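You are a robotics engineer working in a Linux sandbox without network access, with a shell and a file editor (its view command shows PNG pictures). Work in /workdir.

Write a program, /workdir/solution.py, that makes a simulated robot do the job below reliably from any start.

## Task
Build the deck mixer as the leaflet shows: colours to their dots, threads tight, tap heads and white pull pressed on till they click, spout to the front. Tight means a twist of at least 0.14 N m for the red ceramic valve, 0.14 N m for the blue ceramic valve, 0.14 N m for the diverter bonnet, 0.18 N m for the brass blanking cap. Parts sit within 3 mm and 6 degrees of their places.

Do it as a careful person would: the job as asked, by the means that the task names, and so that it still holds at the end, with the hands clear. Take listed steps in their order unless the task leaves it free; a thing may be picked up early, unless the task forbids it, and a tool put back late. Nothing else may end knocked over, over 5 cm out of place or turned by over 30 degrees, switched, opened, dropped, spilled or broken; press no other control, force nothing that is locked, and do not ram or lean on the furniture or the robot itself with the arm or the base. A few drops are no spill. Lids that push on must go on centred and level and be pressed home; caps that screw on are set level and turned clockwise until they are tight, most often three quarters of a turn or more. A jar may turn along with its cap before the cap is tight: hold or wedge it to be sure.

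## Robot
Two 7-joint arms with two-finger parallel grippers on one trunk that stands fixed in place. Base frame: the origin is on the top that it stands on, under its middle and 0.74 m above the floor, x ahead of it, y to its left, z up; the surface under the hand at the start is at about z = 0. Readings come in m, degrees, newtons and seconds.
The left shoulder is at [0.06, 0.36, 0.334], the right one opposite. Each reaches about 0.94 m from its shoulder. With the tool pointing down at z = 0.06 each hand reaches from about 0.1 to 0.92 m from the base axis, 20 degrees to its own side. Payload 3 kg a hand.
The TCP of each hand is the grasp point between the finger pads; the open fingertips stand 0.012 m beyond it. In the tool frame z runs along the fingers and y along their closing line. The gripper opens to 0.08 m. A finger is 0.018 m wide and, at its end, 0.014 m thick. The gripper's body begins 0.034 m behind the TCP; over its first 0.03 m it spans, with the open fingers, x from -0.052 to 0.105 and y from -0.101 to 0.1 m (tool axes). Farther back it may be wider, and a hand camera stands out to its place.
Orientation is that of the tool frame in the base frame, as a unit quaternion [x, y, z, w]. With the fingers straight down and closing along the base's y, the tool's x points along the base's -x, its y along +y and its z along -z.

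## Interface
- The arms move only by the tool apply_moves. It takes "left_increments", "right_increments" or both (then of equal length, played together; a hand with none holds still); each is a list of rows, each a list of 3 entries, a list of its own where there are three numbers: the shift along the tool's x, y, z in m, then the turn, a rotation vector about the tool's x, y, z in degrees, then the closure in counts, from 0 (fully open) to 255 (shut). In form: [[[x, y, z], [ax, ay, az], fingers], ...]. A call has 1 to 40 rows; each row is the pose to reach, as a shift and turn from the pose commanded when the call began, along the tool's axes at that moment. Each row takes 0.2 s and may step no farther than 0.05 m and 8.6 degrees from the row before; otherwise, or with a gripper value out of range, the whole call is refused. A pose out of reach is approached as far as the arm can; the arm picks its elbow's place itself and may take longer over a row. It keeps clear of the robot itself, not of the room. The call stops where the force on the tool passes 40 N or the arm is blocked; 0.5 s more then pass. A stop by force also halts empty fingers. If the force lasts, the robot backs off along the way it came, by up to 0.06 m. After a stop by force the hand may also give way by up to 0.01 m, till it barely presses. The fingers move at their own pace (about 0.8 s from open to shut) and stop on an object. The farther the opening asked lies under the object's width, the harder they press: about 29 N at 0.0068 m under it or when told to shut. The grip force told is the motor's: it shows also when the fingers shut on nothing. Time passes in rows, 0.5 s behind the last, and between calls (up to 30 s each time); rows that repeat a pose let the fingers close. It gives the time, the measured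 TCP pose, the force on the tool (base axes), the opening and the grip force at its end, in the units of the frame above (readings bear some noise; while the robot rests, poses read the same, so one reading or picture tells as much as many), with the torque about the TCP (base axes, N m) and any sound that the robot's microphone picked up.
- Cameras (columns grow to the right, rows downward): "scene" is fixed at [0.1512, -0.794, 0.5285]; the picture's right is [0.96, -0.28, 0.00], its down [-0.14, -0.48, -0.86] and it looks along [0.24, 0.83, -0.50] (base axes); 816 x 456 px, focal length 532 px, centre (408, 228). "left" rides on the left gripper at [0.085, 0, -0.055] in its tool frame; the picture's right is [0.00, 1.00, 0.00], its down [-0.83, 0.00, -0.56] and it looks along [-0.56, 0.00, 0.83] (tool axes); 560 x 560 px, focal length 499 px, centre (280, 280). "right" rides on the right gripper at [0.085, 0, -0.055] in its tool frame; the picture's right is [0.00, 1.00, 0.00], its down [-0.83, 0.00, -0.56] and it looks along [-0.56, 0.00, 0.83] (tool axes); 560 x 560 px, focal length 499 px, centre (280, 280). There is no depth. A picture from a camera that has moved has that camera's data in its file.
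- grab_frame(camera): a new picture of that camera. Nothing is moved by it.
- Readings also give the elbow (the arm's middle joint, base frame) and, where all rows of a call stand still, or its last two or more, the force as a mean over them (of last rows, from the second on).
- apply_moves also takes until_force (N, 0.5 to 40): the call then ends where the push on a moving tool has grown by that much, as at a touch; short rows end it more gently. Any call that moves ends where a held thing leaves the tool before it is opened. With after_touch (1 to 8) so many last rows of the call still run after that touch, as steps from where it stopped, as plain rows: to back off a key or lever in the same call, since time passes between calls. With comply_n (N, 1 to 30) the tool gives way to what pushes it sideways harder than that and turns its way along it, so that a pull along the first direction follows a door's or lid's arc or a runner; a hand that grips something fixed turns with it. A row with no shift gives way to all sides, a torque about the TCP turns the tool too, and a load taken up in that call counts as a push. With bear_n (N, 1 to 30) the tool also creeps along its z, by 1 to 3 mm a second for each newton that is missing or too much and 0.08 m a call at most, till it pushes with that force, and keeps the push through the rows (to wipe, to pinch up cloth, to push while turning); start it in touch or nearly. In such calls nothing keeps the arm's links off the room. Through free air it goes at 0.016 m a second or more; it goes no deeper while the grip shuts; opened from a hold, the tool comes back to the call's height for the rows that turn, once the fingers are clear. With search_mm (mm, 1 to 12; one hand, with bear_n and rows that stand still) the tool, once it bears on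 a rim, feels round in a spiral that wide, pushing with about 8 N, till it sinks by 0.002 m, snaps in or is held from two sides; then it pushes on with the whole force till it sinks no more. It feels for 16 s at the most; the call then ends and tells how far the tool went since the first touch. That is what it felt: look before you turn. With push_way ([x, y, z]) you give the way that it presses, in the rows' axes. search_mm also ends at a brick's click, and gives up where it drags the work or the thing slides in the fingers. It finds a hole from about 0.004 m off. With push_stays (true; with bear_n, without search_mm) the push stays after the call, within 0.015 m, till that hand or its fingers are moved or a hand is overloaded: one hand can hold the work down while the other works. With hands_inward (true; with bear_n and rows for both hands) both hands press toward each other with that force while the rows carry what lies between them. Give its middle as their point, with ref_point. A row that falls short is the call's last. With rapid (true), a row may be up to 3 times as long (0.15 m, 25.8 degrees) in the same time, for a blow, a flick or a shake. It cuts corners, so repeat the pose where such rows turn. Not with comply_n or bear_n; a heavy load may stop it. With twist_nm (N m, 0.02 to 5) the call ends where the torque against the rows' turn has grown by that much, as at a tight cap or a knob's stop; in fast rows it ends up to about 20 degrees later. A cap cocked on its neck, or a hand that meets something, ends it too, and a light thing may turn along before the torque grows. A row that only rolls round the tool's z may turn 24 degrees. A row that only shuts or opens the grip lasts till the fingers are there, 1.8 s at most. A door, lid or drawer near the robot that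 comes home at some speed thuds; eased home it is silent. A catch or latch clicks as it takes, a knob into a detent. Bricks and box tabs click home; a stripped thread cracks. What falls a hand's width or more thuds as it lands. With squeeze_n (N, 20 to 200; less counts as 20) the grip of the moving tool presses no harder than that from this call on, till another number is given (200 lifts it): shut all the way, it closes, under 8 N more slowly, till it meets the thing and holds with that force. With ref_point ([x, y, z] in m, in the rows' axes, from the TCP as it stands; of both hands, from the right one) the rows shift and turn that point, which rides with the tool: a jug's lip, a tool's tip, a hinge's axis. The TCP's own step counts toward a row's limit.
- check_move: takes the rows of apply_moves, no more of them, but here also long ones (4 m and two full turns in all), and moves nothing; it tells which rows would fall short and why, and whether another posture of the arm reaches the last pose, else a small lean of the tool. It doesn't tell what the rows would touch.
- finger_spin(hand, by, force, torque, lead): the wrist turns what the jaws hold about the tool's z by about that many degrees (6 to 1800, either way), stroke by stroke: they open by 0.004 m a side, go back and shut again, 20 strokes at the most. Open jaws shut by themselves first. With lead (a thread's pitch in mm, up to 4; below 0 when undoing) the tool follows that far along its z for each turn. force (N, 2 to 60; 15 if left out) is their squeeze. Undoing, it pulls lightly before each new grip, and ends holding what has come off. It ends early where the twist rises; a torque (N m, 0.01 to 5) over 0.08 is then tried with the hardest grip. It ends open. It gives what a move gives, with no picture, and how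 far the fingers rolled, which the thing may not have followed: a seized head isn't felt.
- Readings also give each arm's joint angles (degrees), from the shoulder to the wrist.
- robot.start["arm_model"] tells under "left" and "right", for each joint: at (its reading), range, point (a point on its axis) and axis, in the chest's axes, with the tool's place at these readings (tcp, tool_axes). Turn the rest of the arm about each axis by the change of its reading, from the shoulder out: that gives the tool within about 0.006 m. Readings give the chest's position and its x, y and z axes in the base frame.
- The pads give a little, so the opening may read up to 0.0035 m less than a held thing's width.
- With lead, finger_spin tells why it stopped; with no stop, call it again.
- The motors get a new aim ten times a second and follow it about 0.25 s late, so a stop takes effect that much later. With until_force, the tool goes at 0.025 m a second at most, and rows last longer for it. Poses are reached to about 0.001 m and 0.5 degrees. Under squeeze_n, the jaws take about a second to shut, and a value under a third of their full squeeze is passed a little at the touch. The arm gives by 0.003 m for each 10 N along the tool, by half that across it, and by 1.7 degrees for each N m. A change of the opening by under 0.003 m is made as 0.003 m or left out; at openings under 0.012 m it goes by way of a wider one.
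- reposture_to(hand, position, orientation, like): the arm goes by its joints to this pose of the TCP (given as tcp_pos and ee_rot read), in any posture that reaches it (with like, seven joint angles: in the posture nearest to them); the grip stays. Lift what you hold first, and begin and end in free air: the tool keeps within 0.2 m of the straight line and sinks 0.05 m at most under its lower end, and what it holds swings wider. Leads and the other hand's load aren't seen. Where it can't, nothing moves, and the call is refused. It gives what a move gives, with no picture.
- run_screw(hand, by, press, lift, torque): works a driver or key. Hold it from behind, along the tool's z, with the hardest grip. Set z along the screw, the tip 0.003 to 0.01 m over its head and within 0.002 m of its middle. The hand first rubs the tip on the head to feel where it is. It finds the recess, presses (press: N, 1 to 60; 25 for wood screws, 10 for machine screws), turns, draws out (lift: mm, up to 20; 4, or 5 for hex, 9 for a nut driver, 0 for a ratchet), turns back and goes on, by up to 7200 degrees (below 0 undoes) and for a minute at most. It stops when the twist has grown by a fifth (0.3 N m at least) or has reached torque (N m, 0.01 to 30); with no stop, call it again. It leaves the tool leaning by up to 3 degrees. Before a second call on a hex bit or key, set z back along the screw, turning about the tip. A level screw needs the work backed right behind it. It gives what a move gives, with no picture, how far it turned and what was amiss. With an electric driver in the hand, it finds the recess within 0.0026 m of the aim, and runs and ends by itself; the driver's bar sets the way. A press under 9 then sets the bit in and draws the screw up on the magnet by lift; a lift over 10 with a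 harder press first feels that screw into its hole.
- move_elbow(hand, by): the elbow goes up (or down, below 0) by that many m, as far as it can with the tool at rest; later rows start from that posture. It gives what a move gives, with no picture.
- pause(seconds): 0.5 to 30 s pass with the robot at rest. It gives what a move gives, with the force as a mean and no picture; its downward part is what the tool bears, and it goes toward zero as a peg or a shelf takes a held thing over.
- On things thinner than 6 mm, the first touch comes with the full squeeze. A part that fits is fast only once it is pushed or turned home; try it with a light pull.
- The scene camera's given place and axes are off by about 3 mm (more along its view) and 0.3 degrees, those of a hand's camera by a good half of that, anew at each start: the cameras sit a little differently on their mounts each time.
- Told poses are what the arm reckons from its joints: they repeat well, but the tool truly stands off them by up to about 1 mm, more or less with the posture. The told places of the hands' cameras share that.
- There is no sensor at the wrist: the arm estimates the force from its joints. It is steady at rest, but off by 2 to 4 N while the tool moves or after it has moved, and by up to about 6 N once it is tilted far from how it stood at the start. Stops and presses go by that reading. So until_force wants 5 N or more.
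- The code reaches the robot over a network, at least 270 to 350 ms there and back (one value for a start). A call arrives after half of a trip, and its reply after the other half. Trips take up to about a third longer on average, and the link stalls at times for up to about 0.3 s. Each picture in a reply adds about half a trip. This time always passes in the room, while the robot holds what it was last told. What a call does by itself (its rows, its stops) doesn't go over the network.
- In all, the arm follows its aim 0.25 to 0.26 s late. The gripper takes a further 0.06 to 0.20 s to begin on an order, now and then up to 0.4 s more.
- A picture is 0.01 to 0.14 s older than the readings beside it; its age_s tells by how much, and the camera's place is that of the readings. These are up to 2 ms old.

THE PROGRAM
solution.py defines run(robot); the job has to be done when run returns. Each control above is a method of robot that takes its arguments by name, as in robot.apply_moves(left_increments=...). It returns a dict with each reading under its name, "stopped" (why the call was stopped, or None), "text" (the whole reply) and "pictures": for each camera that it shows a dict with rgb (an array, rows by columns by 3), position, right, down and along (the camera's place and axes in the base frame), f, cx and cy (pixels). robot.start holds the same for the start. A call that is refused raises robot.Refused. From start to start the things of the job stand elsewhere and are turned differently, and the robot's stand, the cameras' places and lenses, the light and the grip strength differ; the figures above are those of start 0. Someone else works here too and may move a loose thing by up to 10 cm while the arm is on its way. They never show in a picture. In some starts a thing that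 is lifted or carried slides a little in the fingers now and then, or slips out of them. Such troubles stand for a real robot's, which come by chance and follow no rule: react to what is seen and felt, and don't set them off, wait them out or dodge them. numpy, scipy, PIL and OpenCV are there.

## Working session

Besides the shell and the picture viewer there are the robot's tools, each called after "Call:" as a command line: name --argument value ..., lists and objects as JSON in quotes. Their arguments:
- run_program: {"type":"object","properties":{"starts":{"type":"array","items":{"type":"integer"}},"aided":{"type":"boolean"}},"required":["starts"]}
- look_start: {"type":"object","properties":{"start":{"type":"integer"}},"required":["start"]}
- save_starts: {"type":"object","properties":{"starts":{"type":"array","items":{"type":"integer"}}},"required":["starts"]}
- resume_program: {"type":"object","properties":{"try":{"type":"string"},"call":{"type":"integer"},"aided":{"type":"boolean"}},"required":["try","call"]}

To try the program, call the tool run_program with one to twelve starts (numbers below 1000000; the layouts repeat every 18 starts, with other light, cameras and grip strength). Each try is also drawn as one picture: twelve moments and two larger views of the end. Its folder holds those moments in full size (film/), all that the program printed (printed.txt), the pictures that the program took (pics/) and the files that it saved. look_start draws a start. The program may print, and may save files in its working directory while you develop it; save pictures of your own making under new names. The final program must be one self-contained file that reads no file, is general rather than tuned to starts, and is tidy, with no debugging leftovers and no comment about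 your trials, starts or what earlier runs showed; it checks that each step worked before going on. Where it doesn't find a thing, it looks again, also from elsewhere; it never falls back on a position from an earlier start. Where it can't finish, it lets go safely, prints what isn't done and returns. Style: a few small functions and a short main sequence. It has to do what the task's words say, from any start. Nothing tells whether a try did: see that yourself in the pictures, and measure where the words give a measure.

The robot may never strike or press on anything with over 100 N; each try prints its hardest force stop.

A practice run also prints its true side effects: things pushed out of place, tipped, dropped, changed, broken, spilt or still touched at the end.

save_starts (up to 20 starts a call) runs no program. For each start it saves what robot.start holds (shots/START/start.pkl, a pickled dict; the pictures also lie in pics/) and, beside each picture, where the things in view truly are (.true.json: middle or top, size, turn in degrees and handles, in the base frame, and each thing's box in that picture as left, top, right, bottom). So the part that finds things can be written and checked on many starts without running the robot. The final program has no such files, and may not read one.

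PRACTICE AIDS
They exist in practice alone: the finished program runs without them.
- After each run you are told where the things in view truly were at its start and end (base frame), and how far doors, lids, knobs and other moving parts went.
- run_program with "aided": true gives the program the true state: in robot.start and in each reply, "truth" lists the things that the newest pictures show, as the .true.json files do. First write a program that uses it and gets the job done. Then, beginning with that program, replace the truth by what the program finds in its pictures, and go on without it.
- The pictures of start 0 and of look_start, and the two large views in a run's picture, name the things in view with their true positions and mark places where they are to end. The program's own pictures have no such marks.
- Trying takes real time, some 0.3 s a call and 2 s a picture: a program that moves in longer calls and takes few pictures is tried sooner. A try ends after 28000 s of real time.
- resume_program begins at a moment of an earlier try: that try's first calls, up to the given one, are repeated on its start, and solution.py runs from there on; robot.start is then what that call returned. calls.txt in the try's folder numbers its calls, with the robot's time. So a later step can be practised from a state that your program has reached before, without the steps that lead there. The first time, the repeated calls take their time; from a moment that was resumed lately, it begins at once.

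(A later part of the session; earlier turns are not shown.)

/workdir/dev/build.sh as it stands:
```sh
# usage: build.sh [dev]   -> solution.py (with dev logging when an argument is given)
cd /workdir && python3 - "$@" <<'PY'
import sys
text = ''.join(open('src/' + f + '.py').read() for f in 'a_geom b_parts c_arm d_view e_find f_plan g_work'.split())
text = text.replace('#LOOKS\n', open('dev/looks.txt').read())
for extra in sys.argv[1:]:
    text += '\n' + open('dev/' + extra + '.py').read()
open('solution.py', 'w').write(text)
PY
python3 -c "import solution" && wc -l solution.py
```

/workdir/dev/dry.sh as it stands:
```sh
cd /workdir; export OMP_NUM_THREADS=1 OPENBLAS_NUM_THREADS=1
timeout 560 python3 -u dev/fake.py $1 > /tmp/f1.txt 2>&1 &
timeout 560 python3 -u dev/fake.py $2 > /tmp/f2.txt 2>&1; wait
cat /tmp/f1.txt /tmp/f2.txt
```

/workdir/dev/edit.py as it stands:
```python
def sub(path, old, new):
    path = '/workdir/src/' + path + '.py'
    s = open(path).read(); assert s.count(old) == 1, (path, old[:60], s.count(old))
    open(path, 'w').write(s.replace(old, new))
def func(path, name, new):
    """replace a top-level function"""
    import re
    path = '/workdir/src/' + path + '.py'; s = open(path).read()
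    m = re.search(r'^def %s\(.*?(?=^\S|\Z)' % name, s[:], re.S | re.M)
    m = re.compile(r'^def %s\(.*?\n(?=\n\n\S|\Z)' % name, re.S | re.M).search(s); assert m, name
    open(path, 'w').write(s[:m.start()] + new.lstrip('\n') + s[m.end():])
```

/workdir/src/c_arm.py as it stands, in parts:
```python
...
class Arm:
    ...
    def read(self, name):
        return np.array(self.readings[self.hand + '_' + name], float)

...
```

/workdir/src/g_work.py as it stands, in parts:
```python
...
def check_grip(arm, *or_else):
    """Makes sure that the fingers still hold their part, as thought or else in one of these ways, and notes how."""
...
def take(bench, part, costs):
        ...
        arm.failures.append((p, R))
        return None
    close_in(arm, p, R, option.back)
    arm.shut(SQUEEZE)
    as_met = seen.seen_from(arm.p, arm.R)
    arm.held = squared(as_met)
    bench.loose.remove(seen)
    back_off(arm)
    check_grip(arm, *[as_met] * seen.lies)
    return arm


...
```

```bash
cd /workdir; cat > /tmp/ed.py <<'EOF'
exec(open('/workdir/dev/edit.py').read())
sub('g_work', "check_grip(arm, *[as_met] * seen.lies)", "check_grip(arm, as_met)")
EOF
python3 /tmp/ed.py; sh dev/dry.sh "10" "16"; sh dev/build.sh trace stress spoutonly
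```

```text
=== layout 10
The mixer is built.
=== done 10 clock 1173 cpu 91
=== layout 16
The mixer is built.
=== done 16 clock 1346 cpu 133
1895 solution.py
```

Call:
run_program --starts '[132,136,141,142]' --aided true

```text
start 132: the program ran to its end; ended at 1201 s after 590 calls; force stops 0; side effects: none; picture: runs/035_start132/film.png
truly, at the start (base frame, m): chrome mixer body middle [0.266, 0.055, 0.034], turned -90.0 degrees; black seat seal middle [0.123, 0.235, 0.005], turned 73.0 degrees; chrome shroud middle [0.201, 0.267, 0.025], turned 179.0 degrees; black seat seal middle [0.205, -0.13, 0.011], turned -90.0 degrees; chrome shroud middle [0.28, -0.145, 0.025], turned -90.0 degrees; diverter piston middle [0.325, 0.223, 0.028], turned -15.0 degrees; swivel spout middle [0.341, -0.25, 0.068], turned -90.0 degrees; red ceramic valve middle [0.205, -0.195, 0.029], turned -90.0 degrees; red tap head middle [0.28, 0.34, 0.019], turned -90.0 degrees; blue ceramic valve middle [0.178, 0.359, 0.019], turned -45.0 degrees; blue tap head middle [0.205, -0.265, 0.019], turned -90.0 degrees; diverter bonnet middle [0.461, 0.325, 0.008], turned 75.0 degrees; white diverter pull middle [0.365, 0.36, 0.015], turned -90.0 degrees; brass blanking cap middle [0.409, -0.123, 0.017], turned -27.0 degrees; mixer leaflet middle [0.557, 0.008, 0.133], turned -89.0 degrees
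truly, at the end (base frame, m): chrome mixer body middle [0.266, 0.055, 0.034], turned -90.0 degrees; black seat seal middle [0.123, 0.235, 0.005], turned 73.0 degrees; chrome shroud middle [0.201, 0.267, 0.025], turned 179.0 degrees; black seat seal middle [0.205, -0.13, 0.011], turned -90.0 degrees; chrome shroud middle [0.28, -0.145, 0.025], turned -90.0 degrees; diverter piston middle [0.325, 0.223, 0.028], turned -15.0 degrees; swivel spout middle [0.511, -0.332, 0.014], turned 9.0 degrees; red ceramic valve middle [0.205, -0.195, 0.029], turned -90.0 degrees; red tap head middle [0.28, 0.34, 0.019], turned -90.0 degrees; blue ceramic valve middle [0.178, 0.359, 0.019], turned -45.0 degrees; blue tap head middle [0.191, -0.265, 0.019], turned -99.0 degrees; diverter bonnet middle [0.461, 0.325, 0.008], turned 75.0 degrees; white diverter pull middle [0.365, 0.36, 0.015], turned -90.0 degrees; brass blanking cap middle [0.409, -0.123, 0.017], turned -27.0 degrees
swivel spout: it slipped out of the fingers
swivel spout: the swivel spout is not in the fingers as it should be
swivel spout: the swivel spout is not in the fingers as it should be
swivel spout: the swivel spout is not in the fingers as it should be
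swivel spout: no arm has a clear way to the swivel spout
swivel spout: no arm has a clear way to the swivel spout
swivel spout: no arm has a clear way to the swivel spout
swivel spout: no arm has a clear way to the swivel spout
swivel spout: no arm has a clear way to the swivel spout
Not done: swivel spout

start 136: the program ran to its end; ended at 1063 s after 521 calls; force stops 0; side effects: none; picture: runs/035_start136/film.png
truly, at the start (base frame, m): chrome mixer body middle [0.317, -0.095, 0.034], turned -90.0 degrees; black seat seal middle [0.287, 0.08, 0.011], turned 139.0 degrees; black seat seal middle [0.227, -0.489, 0.005], turned 85.0 degrees; chrome shroud middle [0.414, -0.508, 0.019], turned 18.0 degrees; diverter piston middle [0.397, -0.011, 0.028], turned 161.0 degrees; green check valve middle [0.412, -0.201, 0.018], turned 79.0 degrees; swivel spout middle [0.391, -0.4, 0.068], turned -90.0 degrees; red ceramic valve middle [0.255, -0.345, 0.029], turned -90.0 degrees; red tap head middle [0.33, 0.19, 0.019], turned -90.0 degrees; blue ceramic valve middle [0.255, 0.155, 0.029], turned -90.0 degrees; blue tap head middle [0.255, -0.415, 0.019], turned -90.0 degrees; diverter bonnet middle [0.407, 0.316, 0.008], turned 164.0 degrees; white diverter pull middle [0.415, 0.21, 0.015], turned -90.0 degrees; brass blanking cap middle [0.447, -0.286, 0.017], turned -53.0 degrees; mixer leaflet middle [0.616, -0.065, 0.133], turned -89.0 degrees; green parts board middle [0.345, -0.095, 0.015], turned -90.0 degrees
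truly, at the end (base frame, m): chrome mixer body middle [0.316, -0.095, 0.034], turned -90.0 degrees; black seat seal middle [0.287, 0.08, 0.011], turned 139.0 degrees; black seat seal middle [0.227, -0.489, 0.005], turned 85.0 degrees; chrome shroud middle [0.421, -0.518, 0.019], turned 25.0 degrees; diverter piston middle [0.397, -0.011, 0.028], turned 161.0 degrees; green check valve middle [0.412, -0.201, 0.018], turned 79.0 degrees; swivel spout middle [0.359, -0.456, 0.016], turned 81.0 degrees; red ceramic valve middle [0.255, -0.345, 0.029], turned -90.0 degrees; red tap head middle [0.33, 0.19, 0.019], turned -90.0 degrees; blue ceramic valve middle [0.255, 0.155, 0.029], turned -90.0 degrees; blue tap head middle [0.255, -0.415, 0.019], turned -90.0 degrees; diverter bonnet middle [0.407, 0.316, 0.008], turned 164.0 degrees; white diverter pull middle [0.415, 0.21, 0.015], turned -90.0 degrees; brass blanking cap middle [0.447, -0.286, 0.017], turned -54.0 degrees
truly, parts that move: boot dryer key slides from 0 (shut) to 4 (open) mm: -0 at the start, -0 to -0 on the way, -0 at the end
swivel spout: it slipped out of the fingers
swivel spout: no arm has a clear way to the swivel spout
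swivel spout: no arm has a clear way to the swivel spout
swivel spout: no arm has a clear way to the swivel spout
swivel spout: no arm has a clear way to the swivel spout
swivel spout: no arm has a clear way to the swivel spout
swivel spout: no arm has a clear way to the swivel spout
swivel spout: no arm has a clear way to the swivel spout
swivel spout: no arm has a clear way to the swivel spout
Not done: swivel spout

start 141: the program ran to its end; ended at 1109 s after 522 calls; force stops 0; side effects: none; picture: runs/035_start141/film.png
truly, at the start (base frame, m): chrome mixer body middle [0.304, -0.104, 0.034], turned -90.0 degrees; black seat seal middle [0.24, 0.096, 0.011], turned -44.0 degrees; chrome shroud middle [0.32, 0.078, 0.025], turned 73.0 degrees; black seat seal middle [0.243, -0.289, 0.011], turned -90.0 degrees; chrome shroud middle [0.4, -0.509, 0.019], turned -64.0 degrees; diverter piston middle [0.46, 0.113, 0.028], turned -149.0 degrees; green check valve middle [0.4, -0.156, 0.018], turned 97.0 degrees; swivel spout middle [0.38, -0.408, 0.068], turned -90.0 degrees; red ceramic valve middle [0.243, -0.354, 0.029], turned -90.0 degrees; red tap head middle [0.315, 0.181, 0.019], turned -90.0 degrees; blue tap head middle [0.244, -0.424, 0.019], turned -90.0 degrees; diverter bonnet middle [0.477, 0.223, 0.012], turned -141.0 degrees; white diverter pull middle [0.4, 0.202, 0.015], turned -90.0 degrees; brass blanking cap middle [0.463, -0.203, 0.017], turned 119.0 degrees; mixer leaflet middle [0.611, -0.12, 0.133], turned -90.0 degrees; green parts board middle [0.332, -0.103, 0.015], turned -90.0 degrees
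truly, at the end (base frame, m): chrome mixer body middle [0.304, -0.104, 0.034], turned -90.0 degrees; black seat seal middle [0.24, 0.096, 0.011], turned -44.0 degrees; chrome shroud middle [0.32, 0.078, 0.025], turned 73.0 degrees; black seat seal middle [0.243, -0.289, 0.011], turned -90.0 degrees; chrome shroud middle [0.401, -0.51, 0.019], turned -62.0 degrees; diverter piston middle [0.46, 0.113, 0.028], turned -149.0 degrees; green check valve middle [0.4, -0.156, 0.018], turned 97.0 degrees; swivel spout middle [0.345, -0.456, 0.018], turned 82.0 degrees; red ceramic valve middle [0.243, -0.354, 0.029], turned -90.0 degrees; red tap head middle [0.315, 0.181, 0.019], turned -90.0 degrees; blue ceramic valve middle [0.227, 0.252, 0.019], turned 164.0 degrees; blue tap head middle [0.244, -0.424, 0.019], turned -90.0 degrees; diverter bonnet middle [0.477, 0.223, 0.012], turned -141.0 degrees; white diverter pull middle [0.4, 0.202, 0.015], turned -90.0 degrees; brass blanking cap middle [0.463, -0.203, 0.017], turned 119.0 degrees
truly, parts that move: boot dryer key slides from 0 (shut) to 4 (open) mm: -0 at the start, -0 to -0 on the way, -0 at the end
swivel spout: it slipped out of the fingers
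swivel spout: no arm has a clear way to the swivel spout
swivel spout: no arm has a clear way to the swivel spout
swivel spout: no arm has a clear way to the swivel spout
swivel spout: no arm has a clear way to the swivel spout
swivel spout: no arm has a clear way to the swivel spout
swivel spout: no arm has a clear way to the swivel spout
swivel spout: no arm has a clear way to the swivel spout
swivel spout: no arm has a clear way to the swivel spout
Not done: swivel spout

start 142: the program ran to its end; ended at 992 s after 480 calls; force stops 0; side effects: none; picture: runs/035_start142/film.png
truly, at the start (base frame, m): chrome mixer body middle [0.317, -0.195, 0.034], turned -90.0 degrees; black seat seal middle [0.087, -0.126, 0.005], turned -156.0 degrees; chrome shroud middle [0.192, 0.039, 0.022], turned -76.0 degrees; black seat seal middle [0.187, -0.579, 0.005], turned -58.0 degrees; chrome shroud middle [0.352, -0.611, 0.019], turned -37.0 degrees; diverter piston middle [0.472, -0.007, 0.028], turned 109.0 degrees; green check valve middle [0.404, -0.2, 0.018], turned -95.0 degrees; swivel spout middle [0.391, -0.5, 0.068], turned -90.0 degrees; red ceramic valve middle [0.255, -0.445, 0.029], turned -90.0 degrees; red tap head middle [0.33, 0.09, 0.019], turned -90.0 degrees; blue ceramic valve middle [0.236, 0.167, 0.013], turned -7.0 degrees; blue tap head middle [0.255, -0.515, 0.019], turned -90.0 degrees; diverter bonnet middle [0.44, 0.233, 0.008], turned 145.0 degrees; white diverter pull middle [0.415, 0.12, 0.015], turned -27.0 degrees; brass blanking cap middle [0.463, -0.162, 0.017], turned 17.0 degrees; mixer leaflet middle [0.613, -0.198, 0.133], turned -93.0 degrees
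truly, at the end (base frame, m): chrome mixer body middle [0.317, -0.195, 0.034], turned -90.0 degrees; black seat seal middle [0.087, -0.126, 0.005], turned -156.0 degrees; chrome shroud middle [0.192, 0.039, 0.022], turned -76.0 degrees; black seat seal middle [0.187, -0.579, 0.005], turned -58.0 degrees; chrome shroud middle [0.352, -0.611, 0.019], turned -37.0 degrees; diverter piston middle [0.472, -0.007, 0.028], turned 109.0 degrees; green check valve middle [0.404, -0.2, 0.018], turned -95.0 degrees; swivel spout middle [0.417, -0.505, 0.02], turned 46.0 degrees; red ceramic valve middle [0.255, -0.445, 0.029], turned -90.0 degrees; red tap head middle [0.33, 0.09, 0.019], turned -90.0 degrees; blue ceramic valve middle [0.236, 0.167, 0.013], turned -7.0 degrees; blue tap head middle [0.255, -0.515, 0.019], turned -90.0 degrees; diverter bonnet middle [0.44, 0.233, 0.008], turned 145.0 degrees; white diverter pull middle [0.415, 0.12, 0.015], turned -27.0 degrees; brass blanking cap middle [0.463, -0.162, 0.017], turned 17.0 degrees
swivel spout: it slipped out of the fingers
swivel spout: no arm has a clear way to the swivel spout
swivel spout: no arm has a clear way to the swivel spout
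swivel spout: the swivel spout is not where it was
swivel spout: no arm has a clear way to the swivel spout
swivel spout: no arm has a clear way to the swivel spout
swivel spout: no arm has a clear way to the swivel spout
swivel spout: no arm has a clear way to the swivel spout
swivel spout: no arm has a clear way to the swivel spout
Not done: swivel spout
```

```bash
cd /workdir; for s in 132 136 142; do echo == $s; grep -E "spout foot|reach ->|TROUBLE|pic .*spout|  met |apply" runs/035_start$s/trace.txt | grep -vE "^    !!|^  !!" | sed "s/, ('chrome mixer body.*//; s/ stopped in.*/ STOP/" | cut -c1-190 | sed -n '8,48p'; done
```

```text
== 132
      met 0.62
      met 0.26
      met 0.26
      met 0.43
      met 0.68
      met 0.28
      met 0.31
      met 0.48
      met 0.31
      met 0.28
      met 0.27
      met 0.29
      met 0.31
      met 0.28
      met 0.28
      met 0.30
      met 0.59
      met 0.45
      met 0.31
      met 0.54
      met 0.32
      met 0.30
      met 0.30
      met 0.18
      met 0.54
      met 0.35
      met 0.60
      met 0.30
      met 0.33
      met 0.72
      met 0.41
      met 0.67
      met 0.43
      met 0.40
      met 0.59
      met 0.33
      met 0.29
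      met 0.32
      met 0.35
      met 0.28
      met 0.20
== 136
      met 0.34
      met 0.42
      met 0.58
      met 0.42
      met 0.32
      met 0.33
      met 0.38
      met 0.32
      met 0.27
      met 0.30
      met 0.38
      met 0.32
      met 0.74
      met 0.59
      met 0.63
      met 0.36
      met 0.33
      met 0.36
      met 0.65
      met 0.41
      met 0.26
      met 0.24
      met 0.25
      met 0.83
      met 0.50
      met 0.50
      met 0.45
      met 0.69
      met 0.88
      met 0.52
      met 0.51
      met 0.65
      met 0.69
      met 0.36
      met 0.25
      met 0.79
      met 0.45
      met 0.37
      met 0.58
      met 0.33
      met 0.57
== 142
      met 0.40
      met 0.41
      met 0.67
      met 0.49
      met 0.49
      met 0.38
      met 0.50
      met 0.37
      met 0.35
      met 0.29
      met 0.34
      met 0.31
      met 0.32
      met 0.29
      met 0.34
      met 0.32
      met 0.31
      met 0.29
      met 0.43
      met 0.59
      met 0.37
      met 0.36
      met 0.62
      met 0.42
      met 0.30
      met 0.30
      met 0.54
      met 0.29
      met 0.24
      met 0.36
      met 0.26
      met 0.26
      met 0.30
      met 0.24
      met 0.28
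      met 0.22
      met 0.22
      met 0.67
      met 0.48
      met 0.72
      met 0.47
```

View /workdir/runs/035_start132/film.png

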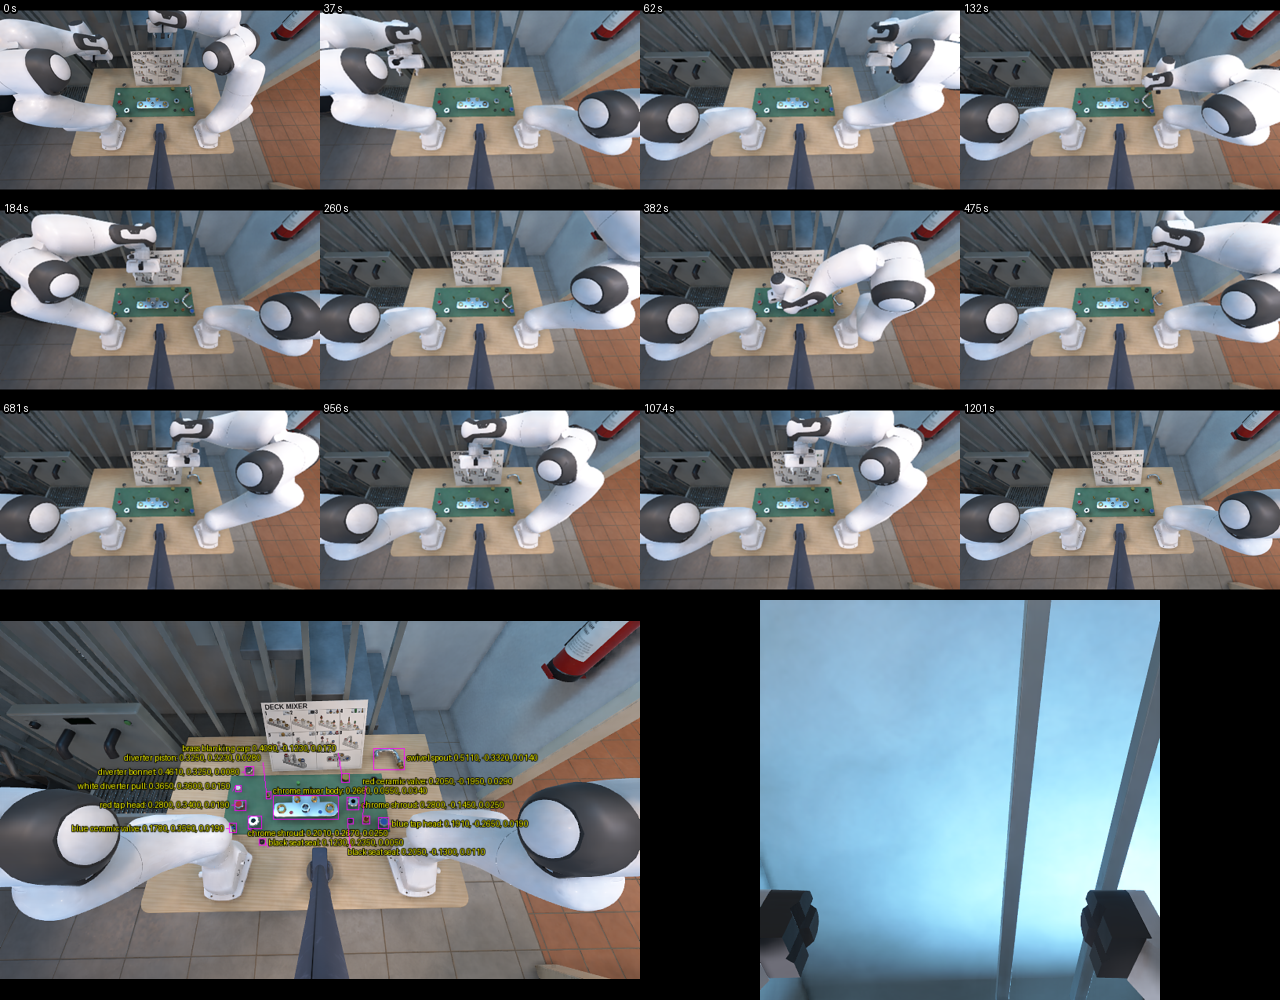

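```bash
cd /workdir; ls; wc -l src/*.py; cat dev/build.sh
```

```text
dev
pics
runs
shots
solution.py
src
start0
   64 src/a_geom.py
  265 src/b_parts.py
  344 src/c_arm.py
  233 src/d_view.py
  274 src/e_find.py
  124 src/f_plan.py
  476 src/g_work.py
 1780 total
# usage: build.sh [dev]   -> solution.py (with dev logging when an argument is given)
cd /workdir && python3 - "$@" <<'PY'
import sys
text = ''.join(open('src/' + f + '.py').read() for f in 'a_geom b_parts c_arm d_view e_find f_plan g_work'.split())
text = text.replace('#LOOKS\n', open('dev/looks.txt').read())
for extra in sys.argv[1:]:
    text += '\n' + open('dev/' + extra + '.py').read()
open('solution.py', 'w').write(text)
PY
python3 -c "import solution" && wc -l solution.py
```

```bash
cd /workdir; cat src/g_work.py
```

```text
# ------------------------------------------------------------------ looking

VANTAGES = [(0.34, 0.0), (0.3, -0.03), (0.33, 0.03)]  # where the cameras sweep over the bench: x, and a shift in y


def look(arm):
    return View(arm.call('grab_frame', camera=arm.hand)['pictures'][arm.hand], arm)


def examine(arm, find, thorough=False):
    """What `find` makes of the hand's picture; if it finds nothing, or to be thorough, with pictures from either side."""
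    p, R, views = arm.p, arm.R, [look(arm)]
    found = None if thorough else find(views)
    if found:
        return found
    for shift in (-0.05 * R[:, 1], 0.05 * R[:, 1]):
        if arm.can_shift(shift):
            arm.move(p + shift, R, speed=0.1, settle=2)
            views.append(look(arm))
            arm.move(p, R, speed=0.1, settle=2)
    return find(views)


def sweep(bench):
    """Pictures of the whole bench from above, each time from other places. They also calibrate the cameras."""
    (x, shift), views = VANTAGES[bench.sweeps % len(VANTAGES)], []
    bench.sweeps += 1
    middle = bench.mat[0][1] if bench.mat else -0.04
    for arm, ys in zip(bench.arms, np.linspace(0.49, -0.49, 8).reshape(2, 4) + middle + shift):
        poses = [(np.array([x, y, 0.42]) - tool(0, pitch) @ CAMERA_PLACE, tool(0, pitch))
                 for pitch, way in ((-22, 1), (-50, -1)) for y in ys[::way]]
        if not any(arm.go(posture) for _, posture in arm.postures(poses[::-1])[:2]):
            raise Trouble('no clear way to look at the bench')
        arm.set_opening(0.08)
        arm.stay(3)
        for pose in poses:
            arm.move(*pose, settle=2)
            views.append(look(arm))
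        arm.camera_shift = arm.camera_shift + np.median([camera_error(view) for view in views[-len(poses):]], 0)
        arm.mat_tone = mat_tone(views[-len(poses):])
    return views


def survey(bench):
    """Finds the mat, the body, the leaflet and the parts that are still to be fitted; looks again if any is missing."""
    wanted = [step.kind for step in STEPS[len(bench.fitted):]]
    for _ in range(2):
        views = sweep(bench)
        bench.mat = find_mat(views)
        bench.body = find_body(views, bench)
        bench.leaflet = find_leaflet(views, bench)
        bench.loose = find_parts(views, bench, wanted)
        bench.holder = next((part.foot for part in bench.loose if part.kind is SPOUT and not part.lies), bench.holder)
        bench.update()
        if len(bench.loose) == len(wanted):
            break


def check_grip(arm, *or_else):
    """Makes sure that the fingers still hold their part, as thought or else in one of these ways, and notes how."""
    hidden = arm.held.kind is SPOUT and not arm.held.lies
    held = arm.held if hidden else in_fingers(look(arm), [arm.held, *or_else])
    if not held or arm.opening < 0.003:
        raise Trouble(f'the {arm.held.kind.name} is not in the fingers as it should be')
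    arm.held = held


def check_body(arm, others=(), thorough=False):
    if not examine(arm, lambda views: relocate_body(views, arm.bench, others), thorough):
        raise Trouble('the mixer body is not where it was')


# ------------------------------------------------------------------ handling parts

SQUEEZE = 30
SHY = 0.005  # planned poses stop this far over a surface; the rest of the way is felt


def reach(bench, options, taking=None):
    """Brings an arm to the hover pose of the best option that it truly reaches, and returns that option; or None."""
    options = list(options)
    for _ in range(5):
        bench.update(without=taking)
        plan = cheapest(bench, options)
        bench.update()
        if plan is None:
            break
        option, arm = plan.option, plan.option.arm
        if arm.go(plan.posture) and arm.reaches(plan.way + [(option.p, option.R)]):
            if not arm.held:
                arm.set_opening(option.opening)
            arm.move(*plan.way[-1], speed=0.1, settle=3)
            arm.way_out = plan.way[::-1]
            return option
        arm.failures.append((option.p, option.R))


def must(option, what):
    if option is None:
        raise Trouble(f'no arm has a clear way to {what}')
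    return option


def close_in(arm, p, R, back=HOVER, leeway=0.003):
    """Goes from the hover pose along the fingers to this pose, slowly at the end."""
    arm.way_out[0] = (p - R[:, 2] * back, R)
    arm.move(p - R[:, 2] * 0.034, R, speed=0.06)
    if not arm.move(p - R[:, 2] * 0.004, R, speed=0.025, until_force=10):
        arm.move(p, R, speed=0.008, settle=1, until_force=10)
    if np.linalg.norm(arm.p - p) > leeway:
        arm.failures.append((p, R))
        raise Trouble('the fingers do not get to their place')


def back_off(arm):
    arm.move(*arm.way_out[0], speed=0.08, settle=2)


def let_go(arm, slack=0.008):
    arm.held = None
    arm.set_opening(arm.opening + slack)
    arm.stay(3)


def squared(held):
    """The part as the flat pads leave it: centred between them, and along them or across them."""
    axis = unit(held.axis * ([0, 1, 0] if abs(held.axis[1]) > 0.7 else [1, 0, 1]))
    return Part(held.kind, held.middle * [1, 0, 1] - axis * held.kind.height / 2, swing(held.axis, axis) @ held.axes)


def take(bench, part, costs):
    """Picks a loose part up and returns the arm; or None, if a close look shows that it needs another grasp."""
    kind = part.kind
    option = must(reach(bench, grasp_options(bench, part, costs), part)
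                  or reach(bench, grasp_options(bench, part, costs, fine=True), part), 'the ' + kind.name)
    arm, tricky = option.arm, part.tilt > 1 or angle(option.R[:, 2], -UP) > 15
    seen = examine(arm, lambda views: seen_closely(views, bench, part), tricky)
    if not seen:
        raise Trouble(f'the {kind.name} is not where it was')
    bench.loose[bench.loose.index(part)] = seen
    pointer = 0 if kind is SPOUT else 2
    spin = turn(UP, (heading(seen.axes[:, pointer]) - heading(part.axes[:, pointer])) * (part.lies or kind is SPOUT))
    p, R = seen.middle + spin @ (option.p - part.middle), spin @ option.R
    p[2] += max(0, 0.0015 - headroom(bench, p, R, option.opening)[0])
    bench.update(without=seen)
    gap = hand_clearance(p, R, hand_boxes(option.opening), near(bench, p))[0]
    if np.linalg.norm(p - option.p) > 0.012 or angle(seen.axis, part.axis) > 15 or gap < 0.001:
        return None
    if not arm.reaches([(p - R[:, 2] * option.back, R), (p, R)]):
        arm.failures.append((p, R))
        return None
    close_in(arm, p, R, option.back)
    arm.shut(SQUEEZE)
    as_met = seen.seen_from(arm.p, arm.R)
    arm.held = squared(as_met)
    bench.loose.remove(seen)
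    back_off(arm)
    check_grip(arm, as_met)
    return arm


def free_spots(bench):
    """Flat places on the bench, far from other things and handy for both arms; the best come first."""
    spots = lattice(np.arange(0.2, 0.5, 0.015), np.arange(-0.36, 0.361, 0.015), [0.0])
    room = np.minimum(cKDTree(bench.points[:, :2]).query(spots[:, :2])[0], np.abs(bench.mat_depth(spots)) + 0.02)
    spots[:, 2] = bench.ground(spots)
    chosen = []
    for i in np.argsort(0.05 * np.linalg.norm(spots - [0.36, 0, 0], axis=1) - np.minimum(room, 0.075)):
        if room[i] > 0.038 and all(np.linalg.norm(spots[i] - other) > 0.06 for other in chosen):
            chosen.append(spots[i])
    return chosen[:10]


def next_grasp_cost(bench, part, costs):
    """What it would cost to take the part so that it is a step nearer to being fitted."""
    plan = cheapest(bench, grasp_options(bench, part, costs, limit=REGRASP * (1 + part.lies)))
    return plan.cost if plan else 4 * REGRASP


def resting_options(arm, costs, level, leeway):
    """Poses that set the held part down on a free spot, about upright or level, where it can well be taken anew."""
    bench, held, opening, ahead = arm.bench, arm.held, arm.opening + 0.012, {}
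    tilts = {pitch: abs(held.carried_by(0, tool(0, pitch)).tilt - 90 * level) for pitch in range(-60, 46, 3)}
    for spot in free_spots(bench):
        for yaw, pitch in lattice(range(-180, 180, 30), [pitch for pitch, tilt in tilts.items() if tilt < leeway]):
            R = tool(yaw, pitch)
            part = held.carried_by(0, R)
            p = spot - (part.middle if level else part.foot) * [1, 1, 0] - UP * part.points[:, 2].min()
            fall = max(0, *([0.001, 0.004] - headroom(bench, p, R, opening)))  # where the hand gets to the ground first
            if fall < (0.008 if level else 0.002):
                key = (*spot, yaw * level)
                if key not in ahead:
                    axis = unit(part.axis * [1, 1, 0]) if level else UP
                    foot = spot + level * (UP * held.kind.radius - axis * held.kind.height / 2)
                    ahead[key] = next_grasp_cost(bench, Part(held.kind, foot, frame(axis)), costs)
                yield Option(8 * tilts[pitch] + 20 * fall / MM + ahead[key], arm, p + UP * (SHY + fall), R, opening, HOVER, arm.load)


def put_down(arm, costs):
    """Sets the held part down where it can be taken anew: upright if the hand can lean that far."""
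    bench = arm.bench
    bench.update()
    options = (reach(bench, resting_options(arm, costs, *way)) for way in ((False, 20), (True, 25), (True, 90)))
    option = must(next(filter(None, options), None), 'a free spot')
    arm.move(option.p + UP * 0.008, option.R, speed=0.05)
    arm.move(option.p - UP * 0.008, option.R, speed=0.008, until_force=6)
    part = arm.held.carried_by(arm.p, arm.R)
    axis = unit(part.axis * [1, 1, 0]) if part.lies else UP
    part = Part(part.kind, part.middle - axis * part.kind.height / 2, frame(axis))
    part.foot[2] += bench.ground(part.middle) - part.points[:, 2].min()
    bench.loose.append(part)
    let_go(arm, 0.012)
    back_off(arm)


# ------------------------------------------------------------------ fitting parts

def fitting_options(arm, held, foot):
    """Poses that hold the part upright with its foot at this place."""
    upright, yaws = swing(held.axis, -UP), range(-180, 180, 15)
    if held.kind is SPOUT and not held.lies:
        yaws = [heading(arm.bench.body[1][:, 0]) - heading(tool(0) @ upright @ held.axes[:, 0])]
    for yaw in yaws:
        R = tool(yaw) @ upright
        yield Option(abs(yaw) / 10, arm, foot - R @ held.foot + UP * SHY, R, held.kind.width + 0.008)


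def release_point(bench, step, held):
    """Where the held part's foot is let go: on its rest, or as near to that as the fingers can follow."""
    return bench.on_body(step.site, max(step.rest, step.rim + 2 + (FINGERTIP - held.foot[2]) / MM))


def site_options(arm, step):
    """Poses at the step's site, as if the arm brought the part there."""
    held = Part(step.kind, UP * step.kind.grip, tool(180 * (step.kind is SPOUT)))
    return list(fitting_options(arm, held, release_point(arm.bench, step, held)))


def fitting_costs(bench, step):
    """What it would cost each arm to fit the step's part; at REGRASP it had better leave that to the other arm."""
    plans = [cheapest(bench, site_options(arm, step)) for arm in bench.arms]
    costs = [plan.cost if plan else 1000 for plan in plans]
    return {arm: min(REGRASP, 1 + 2.5 * (cost - min(costs))) for arm, cost in zip(bench.arms, costs)}


def fetch(bench, step):
    """Has an arm hold the step's part ready to be fitted; it is put down and taken anew as often as that needs."""
    bench.update()
    costs = fitting_costs(bench, step)
    for _ in range(7):
        parts = [part for part in bench.loose if part.kind is step.kind]
        if not parts:
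            raise Trouble(f'no {step.kind.name} is to be seen')
        arm = take(bench, min(parts, key=lambda part: np.linalg.norm(part.foot - bench.on_body(step.site))), costs)
        if arm and (step.kind is SPOUT or angle(arm.held.axis, -UP) < 6 and costs[arm] < REGRASP):
            return arm
        if arm:
            put_down(arm, costs)
    raise Trouble(f'the {step.kind.name} cannot be got upright into the fingers')


def insert(arm, step):
    """Lowers the held part into its place; where it catches on an edge, the hand feels for the way in or aims anew."""
    bench = arm.bench
    option = must(reach(bench, fitting_options(arm, arm.held, release_point(bench, step, arm.held))), 'the mixer body')
    for _ in range(3):
        check_grip(arm)
        check_body(arm, thorough=step.kind is SPOUT)
        foot = release_point(bench, step, arm.held)
        option = max(fitting_options(arm, arm.held, foot), key=lambda o: np.trace(o.R.T @ option.R))
        p, R, travel = option.p - UP * SHY, option.R, bench.on_body(step.site, step.top)[2] - foot[2]
        arm.way_out[0] = (option.p + UP * HOVER, R)
        arm.move(*arm.way_out[0])
        arm.move(p + UP * (travel + 0.005), R, speed=0.04, settle=2, until_force=12)
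        arm.move(p - UP * 0.001, R, speed=0.008, until_force=8)
        if arm.p[2] - p[2] > 0.0025:
            arm.stay(5, bear_n=8, search_mm=3, push_way=(-UP @ R).tolist())
        if arm.p[2] - p[2] < (play(step) - 0.5) * MM:
            arm.way_out[0] = (p - R[:, 2] * (HOVER + SHY), R)
            return
        back_off(arm)
    raise Trouble(f'the {step.kind.name} does not go in')


def play(step):
    """How many mm too high the step's part may seem to be; the spout's shiny collar is hard to gauge."""
    return 7 if step.kind is SPOUT else 3


def inspect(arm, step):
    """Books the step's part as the hovering hand sees it: fitted, if it has come to rest in its place, or else loose again."""
    bench = arm.bench
    part = examine(arm, lambda views: on_site(views, bench, step), step.kind is SPOUT)
    if part:
        square = part.tilt < 8 and (step.kind is not SPOUT or abs(heading(part.axes[:, 0])) < 5)
        if square and part.foot[2] < (step.rest + play(step)) * MM or step.kind is SEAL:
            bench.fitted.append(Part(step.kind, np.r_[np.array(step.site) * MM, part.foot[2]], np.eye(3)))
        else:
            bench.loose.append(part.carried_by(*bench.body))
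    return part


def place(bench, step):
    """Puts the step's part in its place, and sees that it sits there."""
    count = len(bench.fitted)
    for _ in range(4):
        arm = fetch(bench, step)
        insert(arm, step)
        sideways, part = arm.held.lies, arm.held.carried_by(arm.p, arm.R)
        let_go(arm)
        back_off(arm)
        if sideways:  # a fallen spout is first stood in its boss, and then taken from above
            bench.loose.append(part)
        elif not inspect(arm, step):
            raise Trouble(f'the {step.kind.name} is not to be seen in its place')
        if len(bench.fitted) > count:
            return
    raise Trouble(f'the {step.kind.name} does not settle in its place')


def rolled_from(start, now):
    """By how many degrees a tool that points down has turned clockwise."""
    return (heading(start[:, 0]) - heading(now[:, 0]) + 90) % 360 - 90


def twist_borne(arm, opening):
    """Leans on the thread by a few degrees and lets go. Returns the twist that it bore."""
    def twists(degrees):
        for _ in range(5):
            arm.roll(degrees, 1)
            yield arm.read('ft_torque')[2]

    loaded = np.mean(list(twists(1.5)))
    arm.set_opening(opening)
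    arm.stay(3)
    return loaded - np.mean(list(twists(0)))


def screw(bench, step):
    """Turns the part clockwise, stroke by stroke, till it has twice borne more than the twist that makes it tight."""
    opening, height = 2 * step.kind.radius + 0.008, step.seat + min(step.kind.grip / MM, 20)  # a valve by its hexagon
    option = must(reach(bench, [
        Option(abs(yaw - stroke / 2) / 10 + 120 - stroke, arm, bench.on_body(step.site, height + 3), tool(yaw), opening,
               sweep=stroke + 8) for stroke in (120, 60) for yaw in range(-180, 180, 6) for arm in bench.arms]), 'the thread')
    arm, R, stroke, rolled, proofs = option.arm, option.R, option.sweep - 8, 0, 0
    check_body(arm)
    p = bench.on_body(step.site, height)
    close_in(arm, p, R, leeway=0.004)
    for _ in range(45):
        arm.shut(170 * step.twist)  # a grip that slips before the thread is overstrained
        idle = arm.read('ft_torque')[2]
        stiff = arm.roll(stroke - rolled, 8, twist_nm=0.3) or arm.read('ft_torque')[2] - idle > 0.16
        rolled = (rolled_from(R, arm.R) + 4) % 60 - 4  # going back by sixths keeps the jaws on flats
        proofs += stiff and twist_borne(arm, opening) > step.twist + 0.04
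        arm.set_opening(opening)
        arm.stay(2)
        arm.roll(rolled - rolled_from(R, arm.R), 16)
        if np.linalg.norm(arm.p - p) > 0.0012 or angle(arm.R[:, 2], -UP) > 0.8:
            arm.move(p, R @ turn(UP, rolled), settle=1)
        if proofs == 2:
            return arm
    raise Trouble(f'the {step.kind.name} does not get tight')


def clicked(bench):
    return any('snap' in arm.heard for arm in bench.arms)


def press(bench, step):
    """Presses the part home with the fingertips, harder and harder till it clicks; a seal lightly, with one finger."""
    opening, aside, forces = (0.04, 0.026, [8]) if step.kind is SEAL else (0, 0, [12, 18, 24, 30])
    top = max(step.rim, step.rest + step.kind.height / MM) + FINGERTIP / MM
    option = must(reach(bench, [
        Option(abs(yaw) / 10, arm, bench.on_body(step.site, top + 6) - tool(yaw)[:, 1] * aside, tool(yaw), opening)
        for yaw in range(-180, 180, 15) for arm in bench.arms]), 'the ' + step.kind.name)
    arm, R = option.arm, option.R
    check_body(arm)
    p = bench.on_body(step.site, top) - R[:, 1] * aside
    close_in(arm, p + UP * 0.004, R, leeway=0.006)
    arm.move(p - UP * 0.005, R, speed=0.008, until_force=7)
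    for force in forces:
        if not clicked(bench):
            arm.stay(8, bear_n=force)
    if step.kind is not SEAL and not clicked(bench):
        raise Trouble(f'the {step.kind.name} does not click')
    return arm


def drive_home(bench, step):
    """Screws or presses the part down onto its seat where it needs that, and sees that it got there."""
    if step.rest == step.seat and bench.fitted[-1].foot[2] < (step.seat + play(step)) * MM:
        return
    arm = screw(bench, step) if step.twist else press(bench, step)
    back_off(arm)
    bench.fitted.pop()
    part = inspect(arm, step)
    if not part or part.foot[2] > (step.seat + play(step)) * MM or part.tilt > 8:
        raise Trouble(f'the {step.kind.name} is not down on its seat')


# ------------------------------------------------------------------ the job

# Heights in mm: `top` is where the part's foot may first meet something, `rim` what stops the fingers,
# `rest` where the part comes to rest when let go, and `seat` where it has to end. `twist` makes a thread tight.
Step = namedtuple('Step', 'kind site top rim rest seat twist', defaults=(0,))
STEPS = [Step(SEAL, HOT, 52, 52, 36, 36), Step(SEAL, COLD, 52, 52, 36, 36),
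         Step(RED_VALVE, HOT, 52, 52, 51, 46, 0.14), Step(BLUE_VALVE, COLD, 52, 52, 51, 46, 0.14),
         Step(PISTON, DIVERTER, 54, 54, 36, 36), Step(CHECK, OUTLET, 53, 53, 36, 36),
         Step(BONNET, DIVERTER, 79, 0, 48, 44, 0.14), Step(CAP, OUTLET, 60, 0, 47.5, 43, 0.18),
         Step(SHROUD, HOT, 91, 0, 36, 36), Step(SHROUD, COLD, 91, 0, 36, 36),
         Step(RED_HEAD, HOT, 91, 0, 83, 78), Step(BLUE_HEAD, COLD, 91, 0, 83, 78), Step(PULL, DIVERTER, 79, 0, 72, 71),
         Step(SPOUT, MIDDLE, 61, 0, 36, 36)]


def free_hands(bench):
    """Backs the hands out of what they were at, and puts down whatever they still hold."""
    for arm in bench.arms:
        if not arm.held or arm.opening < 0.003:
            let_go(arm)
        if arm.way_out:
            back_off(arm)
        if arm.held:
            put_down(arm, dict.fromkeys(bench.arms, 1))


def take_stock(bench, step):
    """After a mishap: sees whether the step's part is on its site, and if not, surveys the bench anew."""
    option = bench.leaflet and reach(bench, [option for arm in bench.arms for option in site_options(arm, step)])
    if not (option and inspect(option.arm, step)):
        survey(bench)


def carry_out(bench, number, step):
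    """Does one step of the leaflet, with fresh tries after mishaps. Tells whether it is done."""
    for arm in bench.arms:
        arm.heard = ''
    for attempt in range(9):
        try:
            if attempt:
                free_hands(bench)
                del bench.fitted[number:]
            if attempt or not number:
                take_stock(bench, step)
            if len(bench.fitted) == number:
                place(bench, step)
            drive_home(bench, step)
            return True
        except Trouble as trouble:
            print(f'{step.kind.name}: {trouble}')
    return False


def stand_back(bench):
    """Frees the hands and parks the arms, as far as that can be done safely."""
    for action in [lambda: free_hands(bench)] + [lambda arm=arm: arm.travel(PARKED) for arm in bench.arms]:
        try:
            action()
        except Trouble as trouble:
            print(f'standing back: {trouble}')


def run(robot):
    bench, readings = Bench(), dict(robot.start)
    bench.arms = [Arm(robot, hand, readings, bench) for hand in ('left', 'right')]
    for arm in bench.arms:  # up over the leaflet, and back from it
        high = arm.p * [1, 1, 0] + UP * 0.36
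        arm.way_out = [(high, arm.R), (np.minimum(high, [0.46, 1, 1]), arm.R)]
    for number, step in enumerate(STEPS):
        if not carry_out(bench, number, step):
            print('Not done:', ', '.join(step.kind.name for step in STEPS[number:]))
            break
    else:
        print('The mixer is built.')
    stand_back(bench)
```

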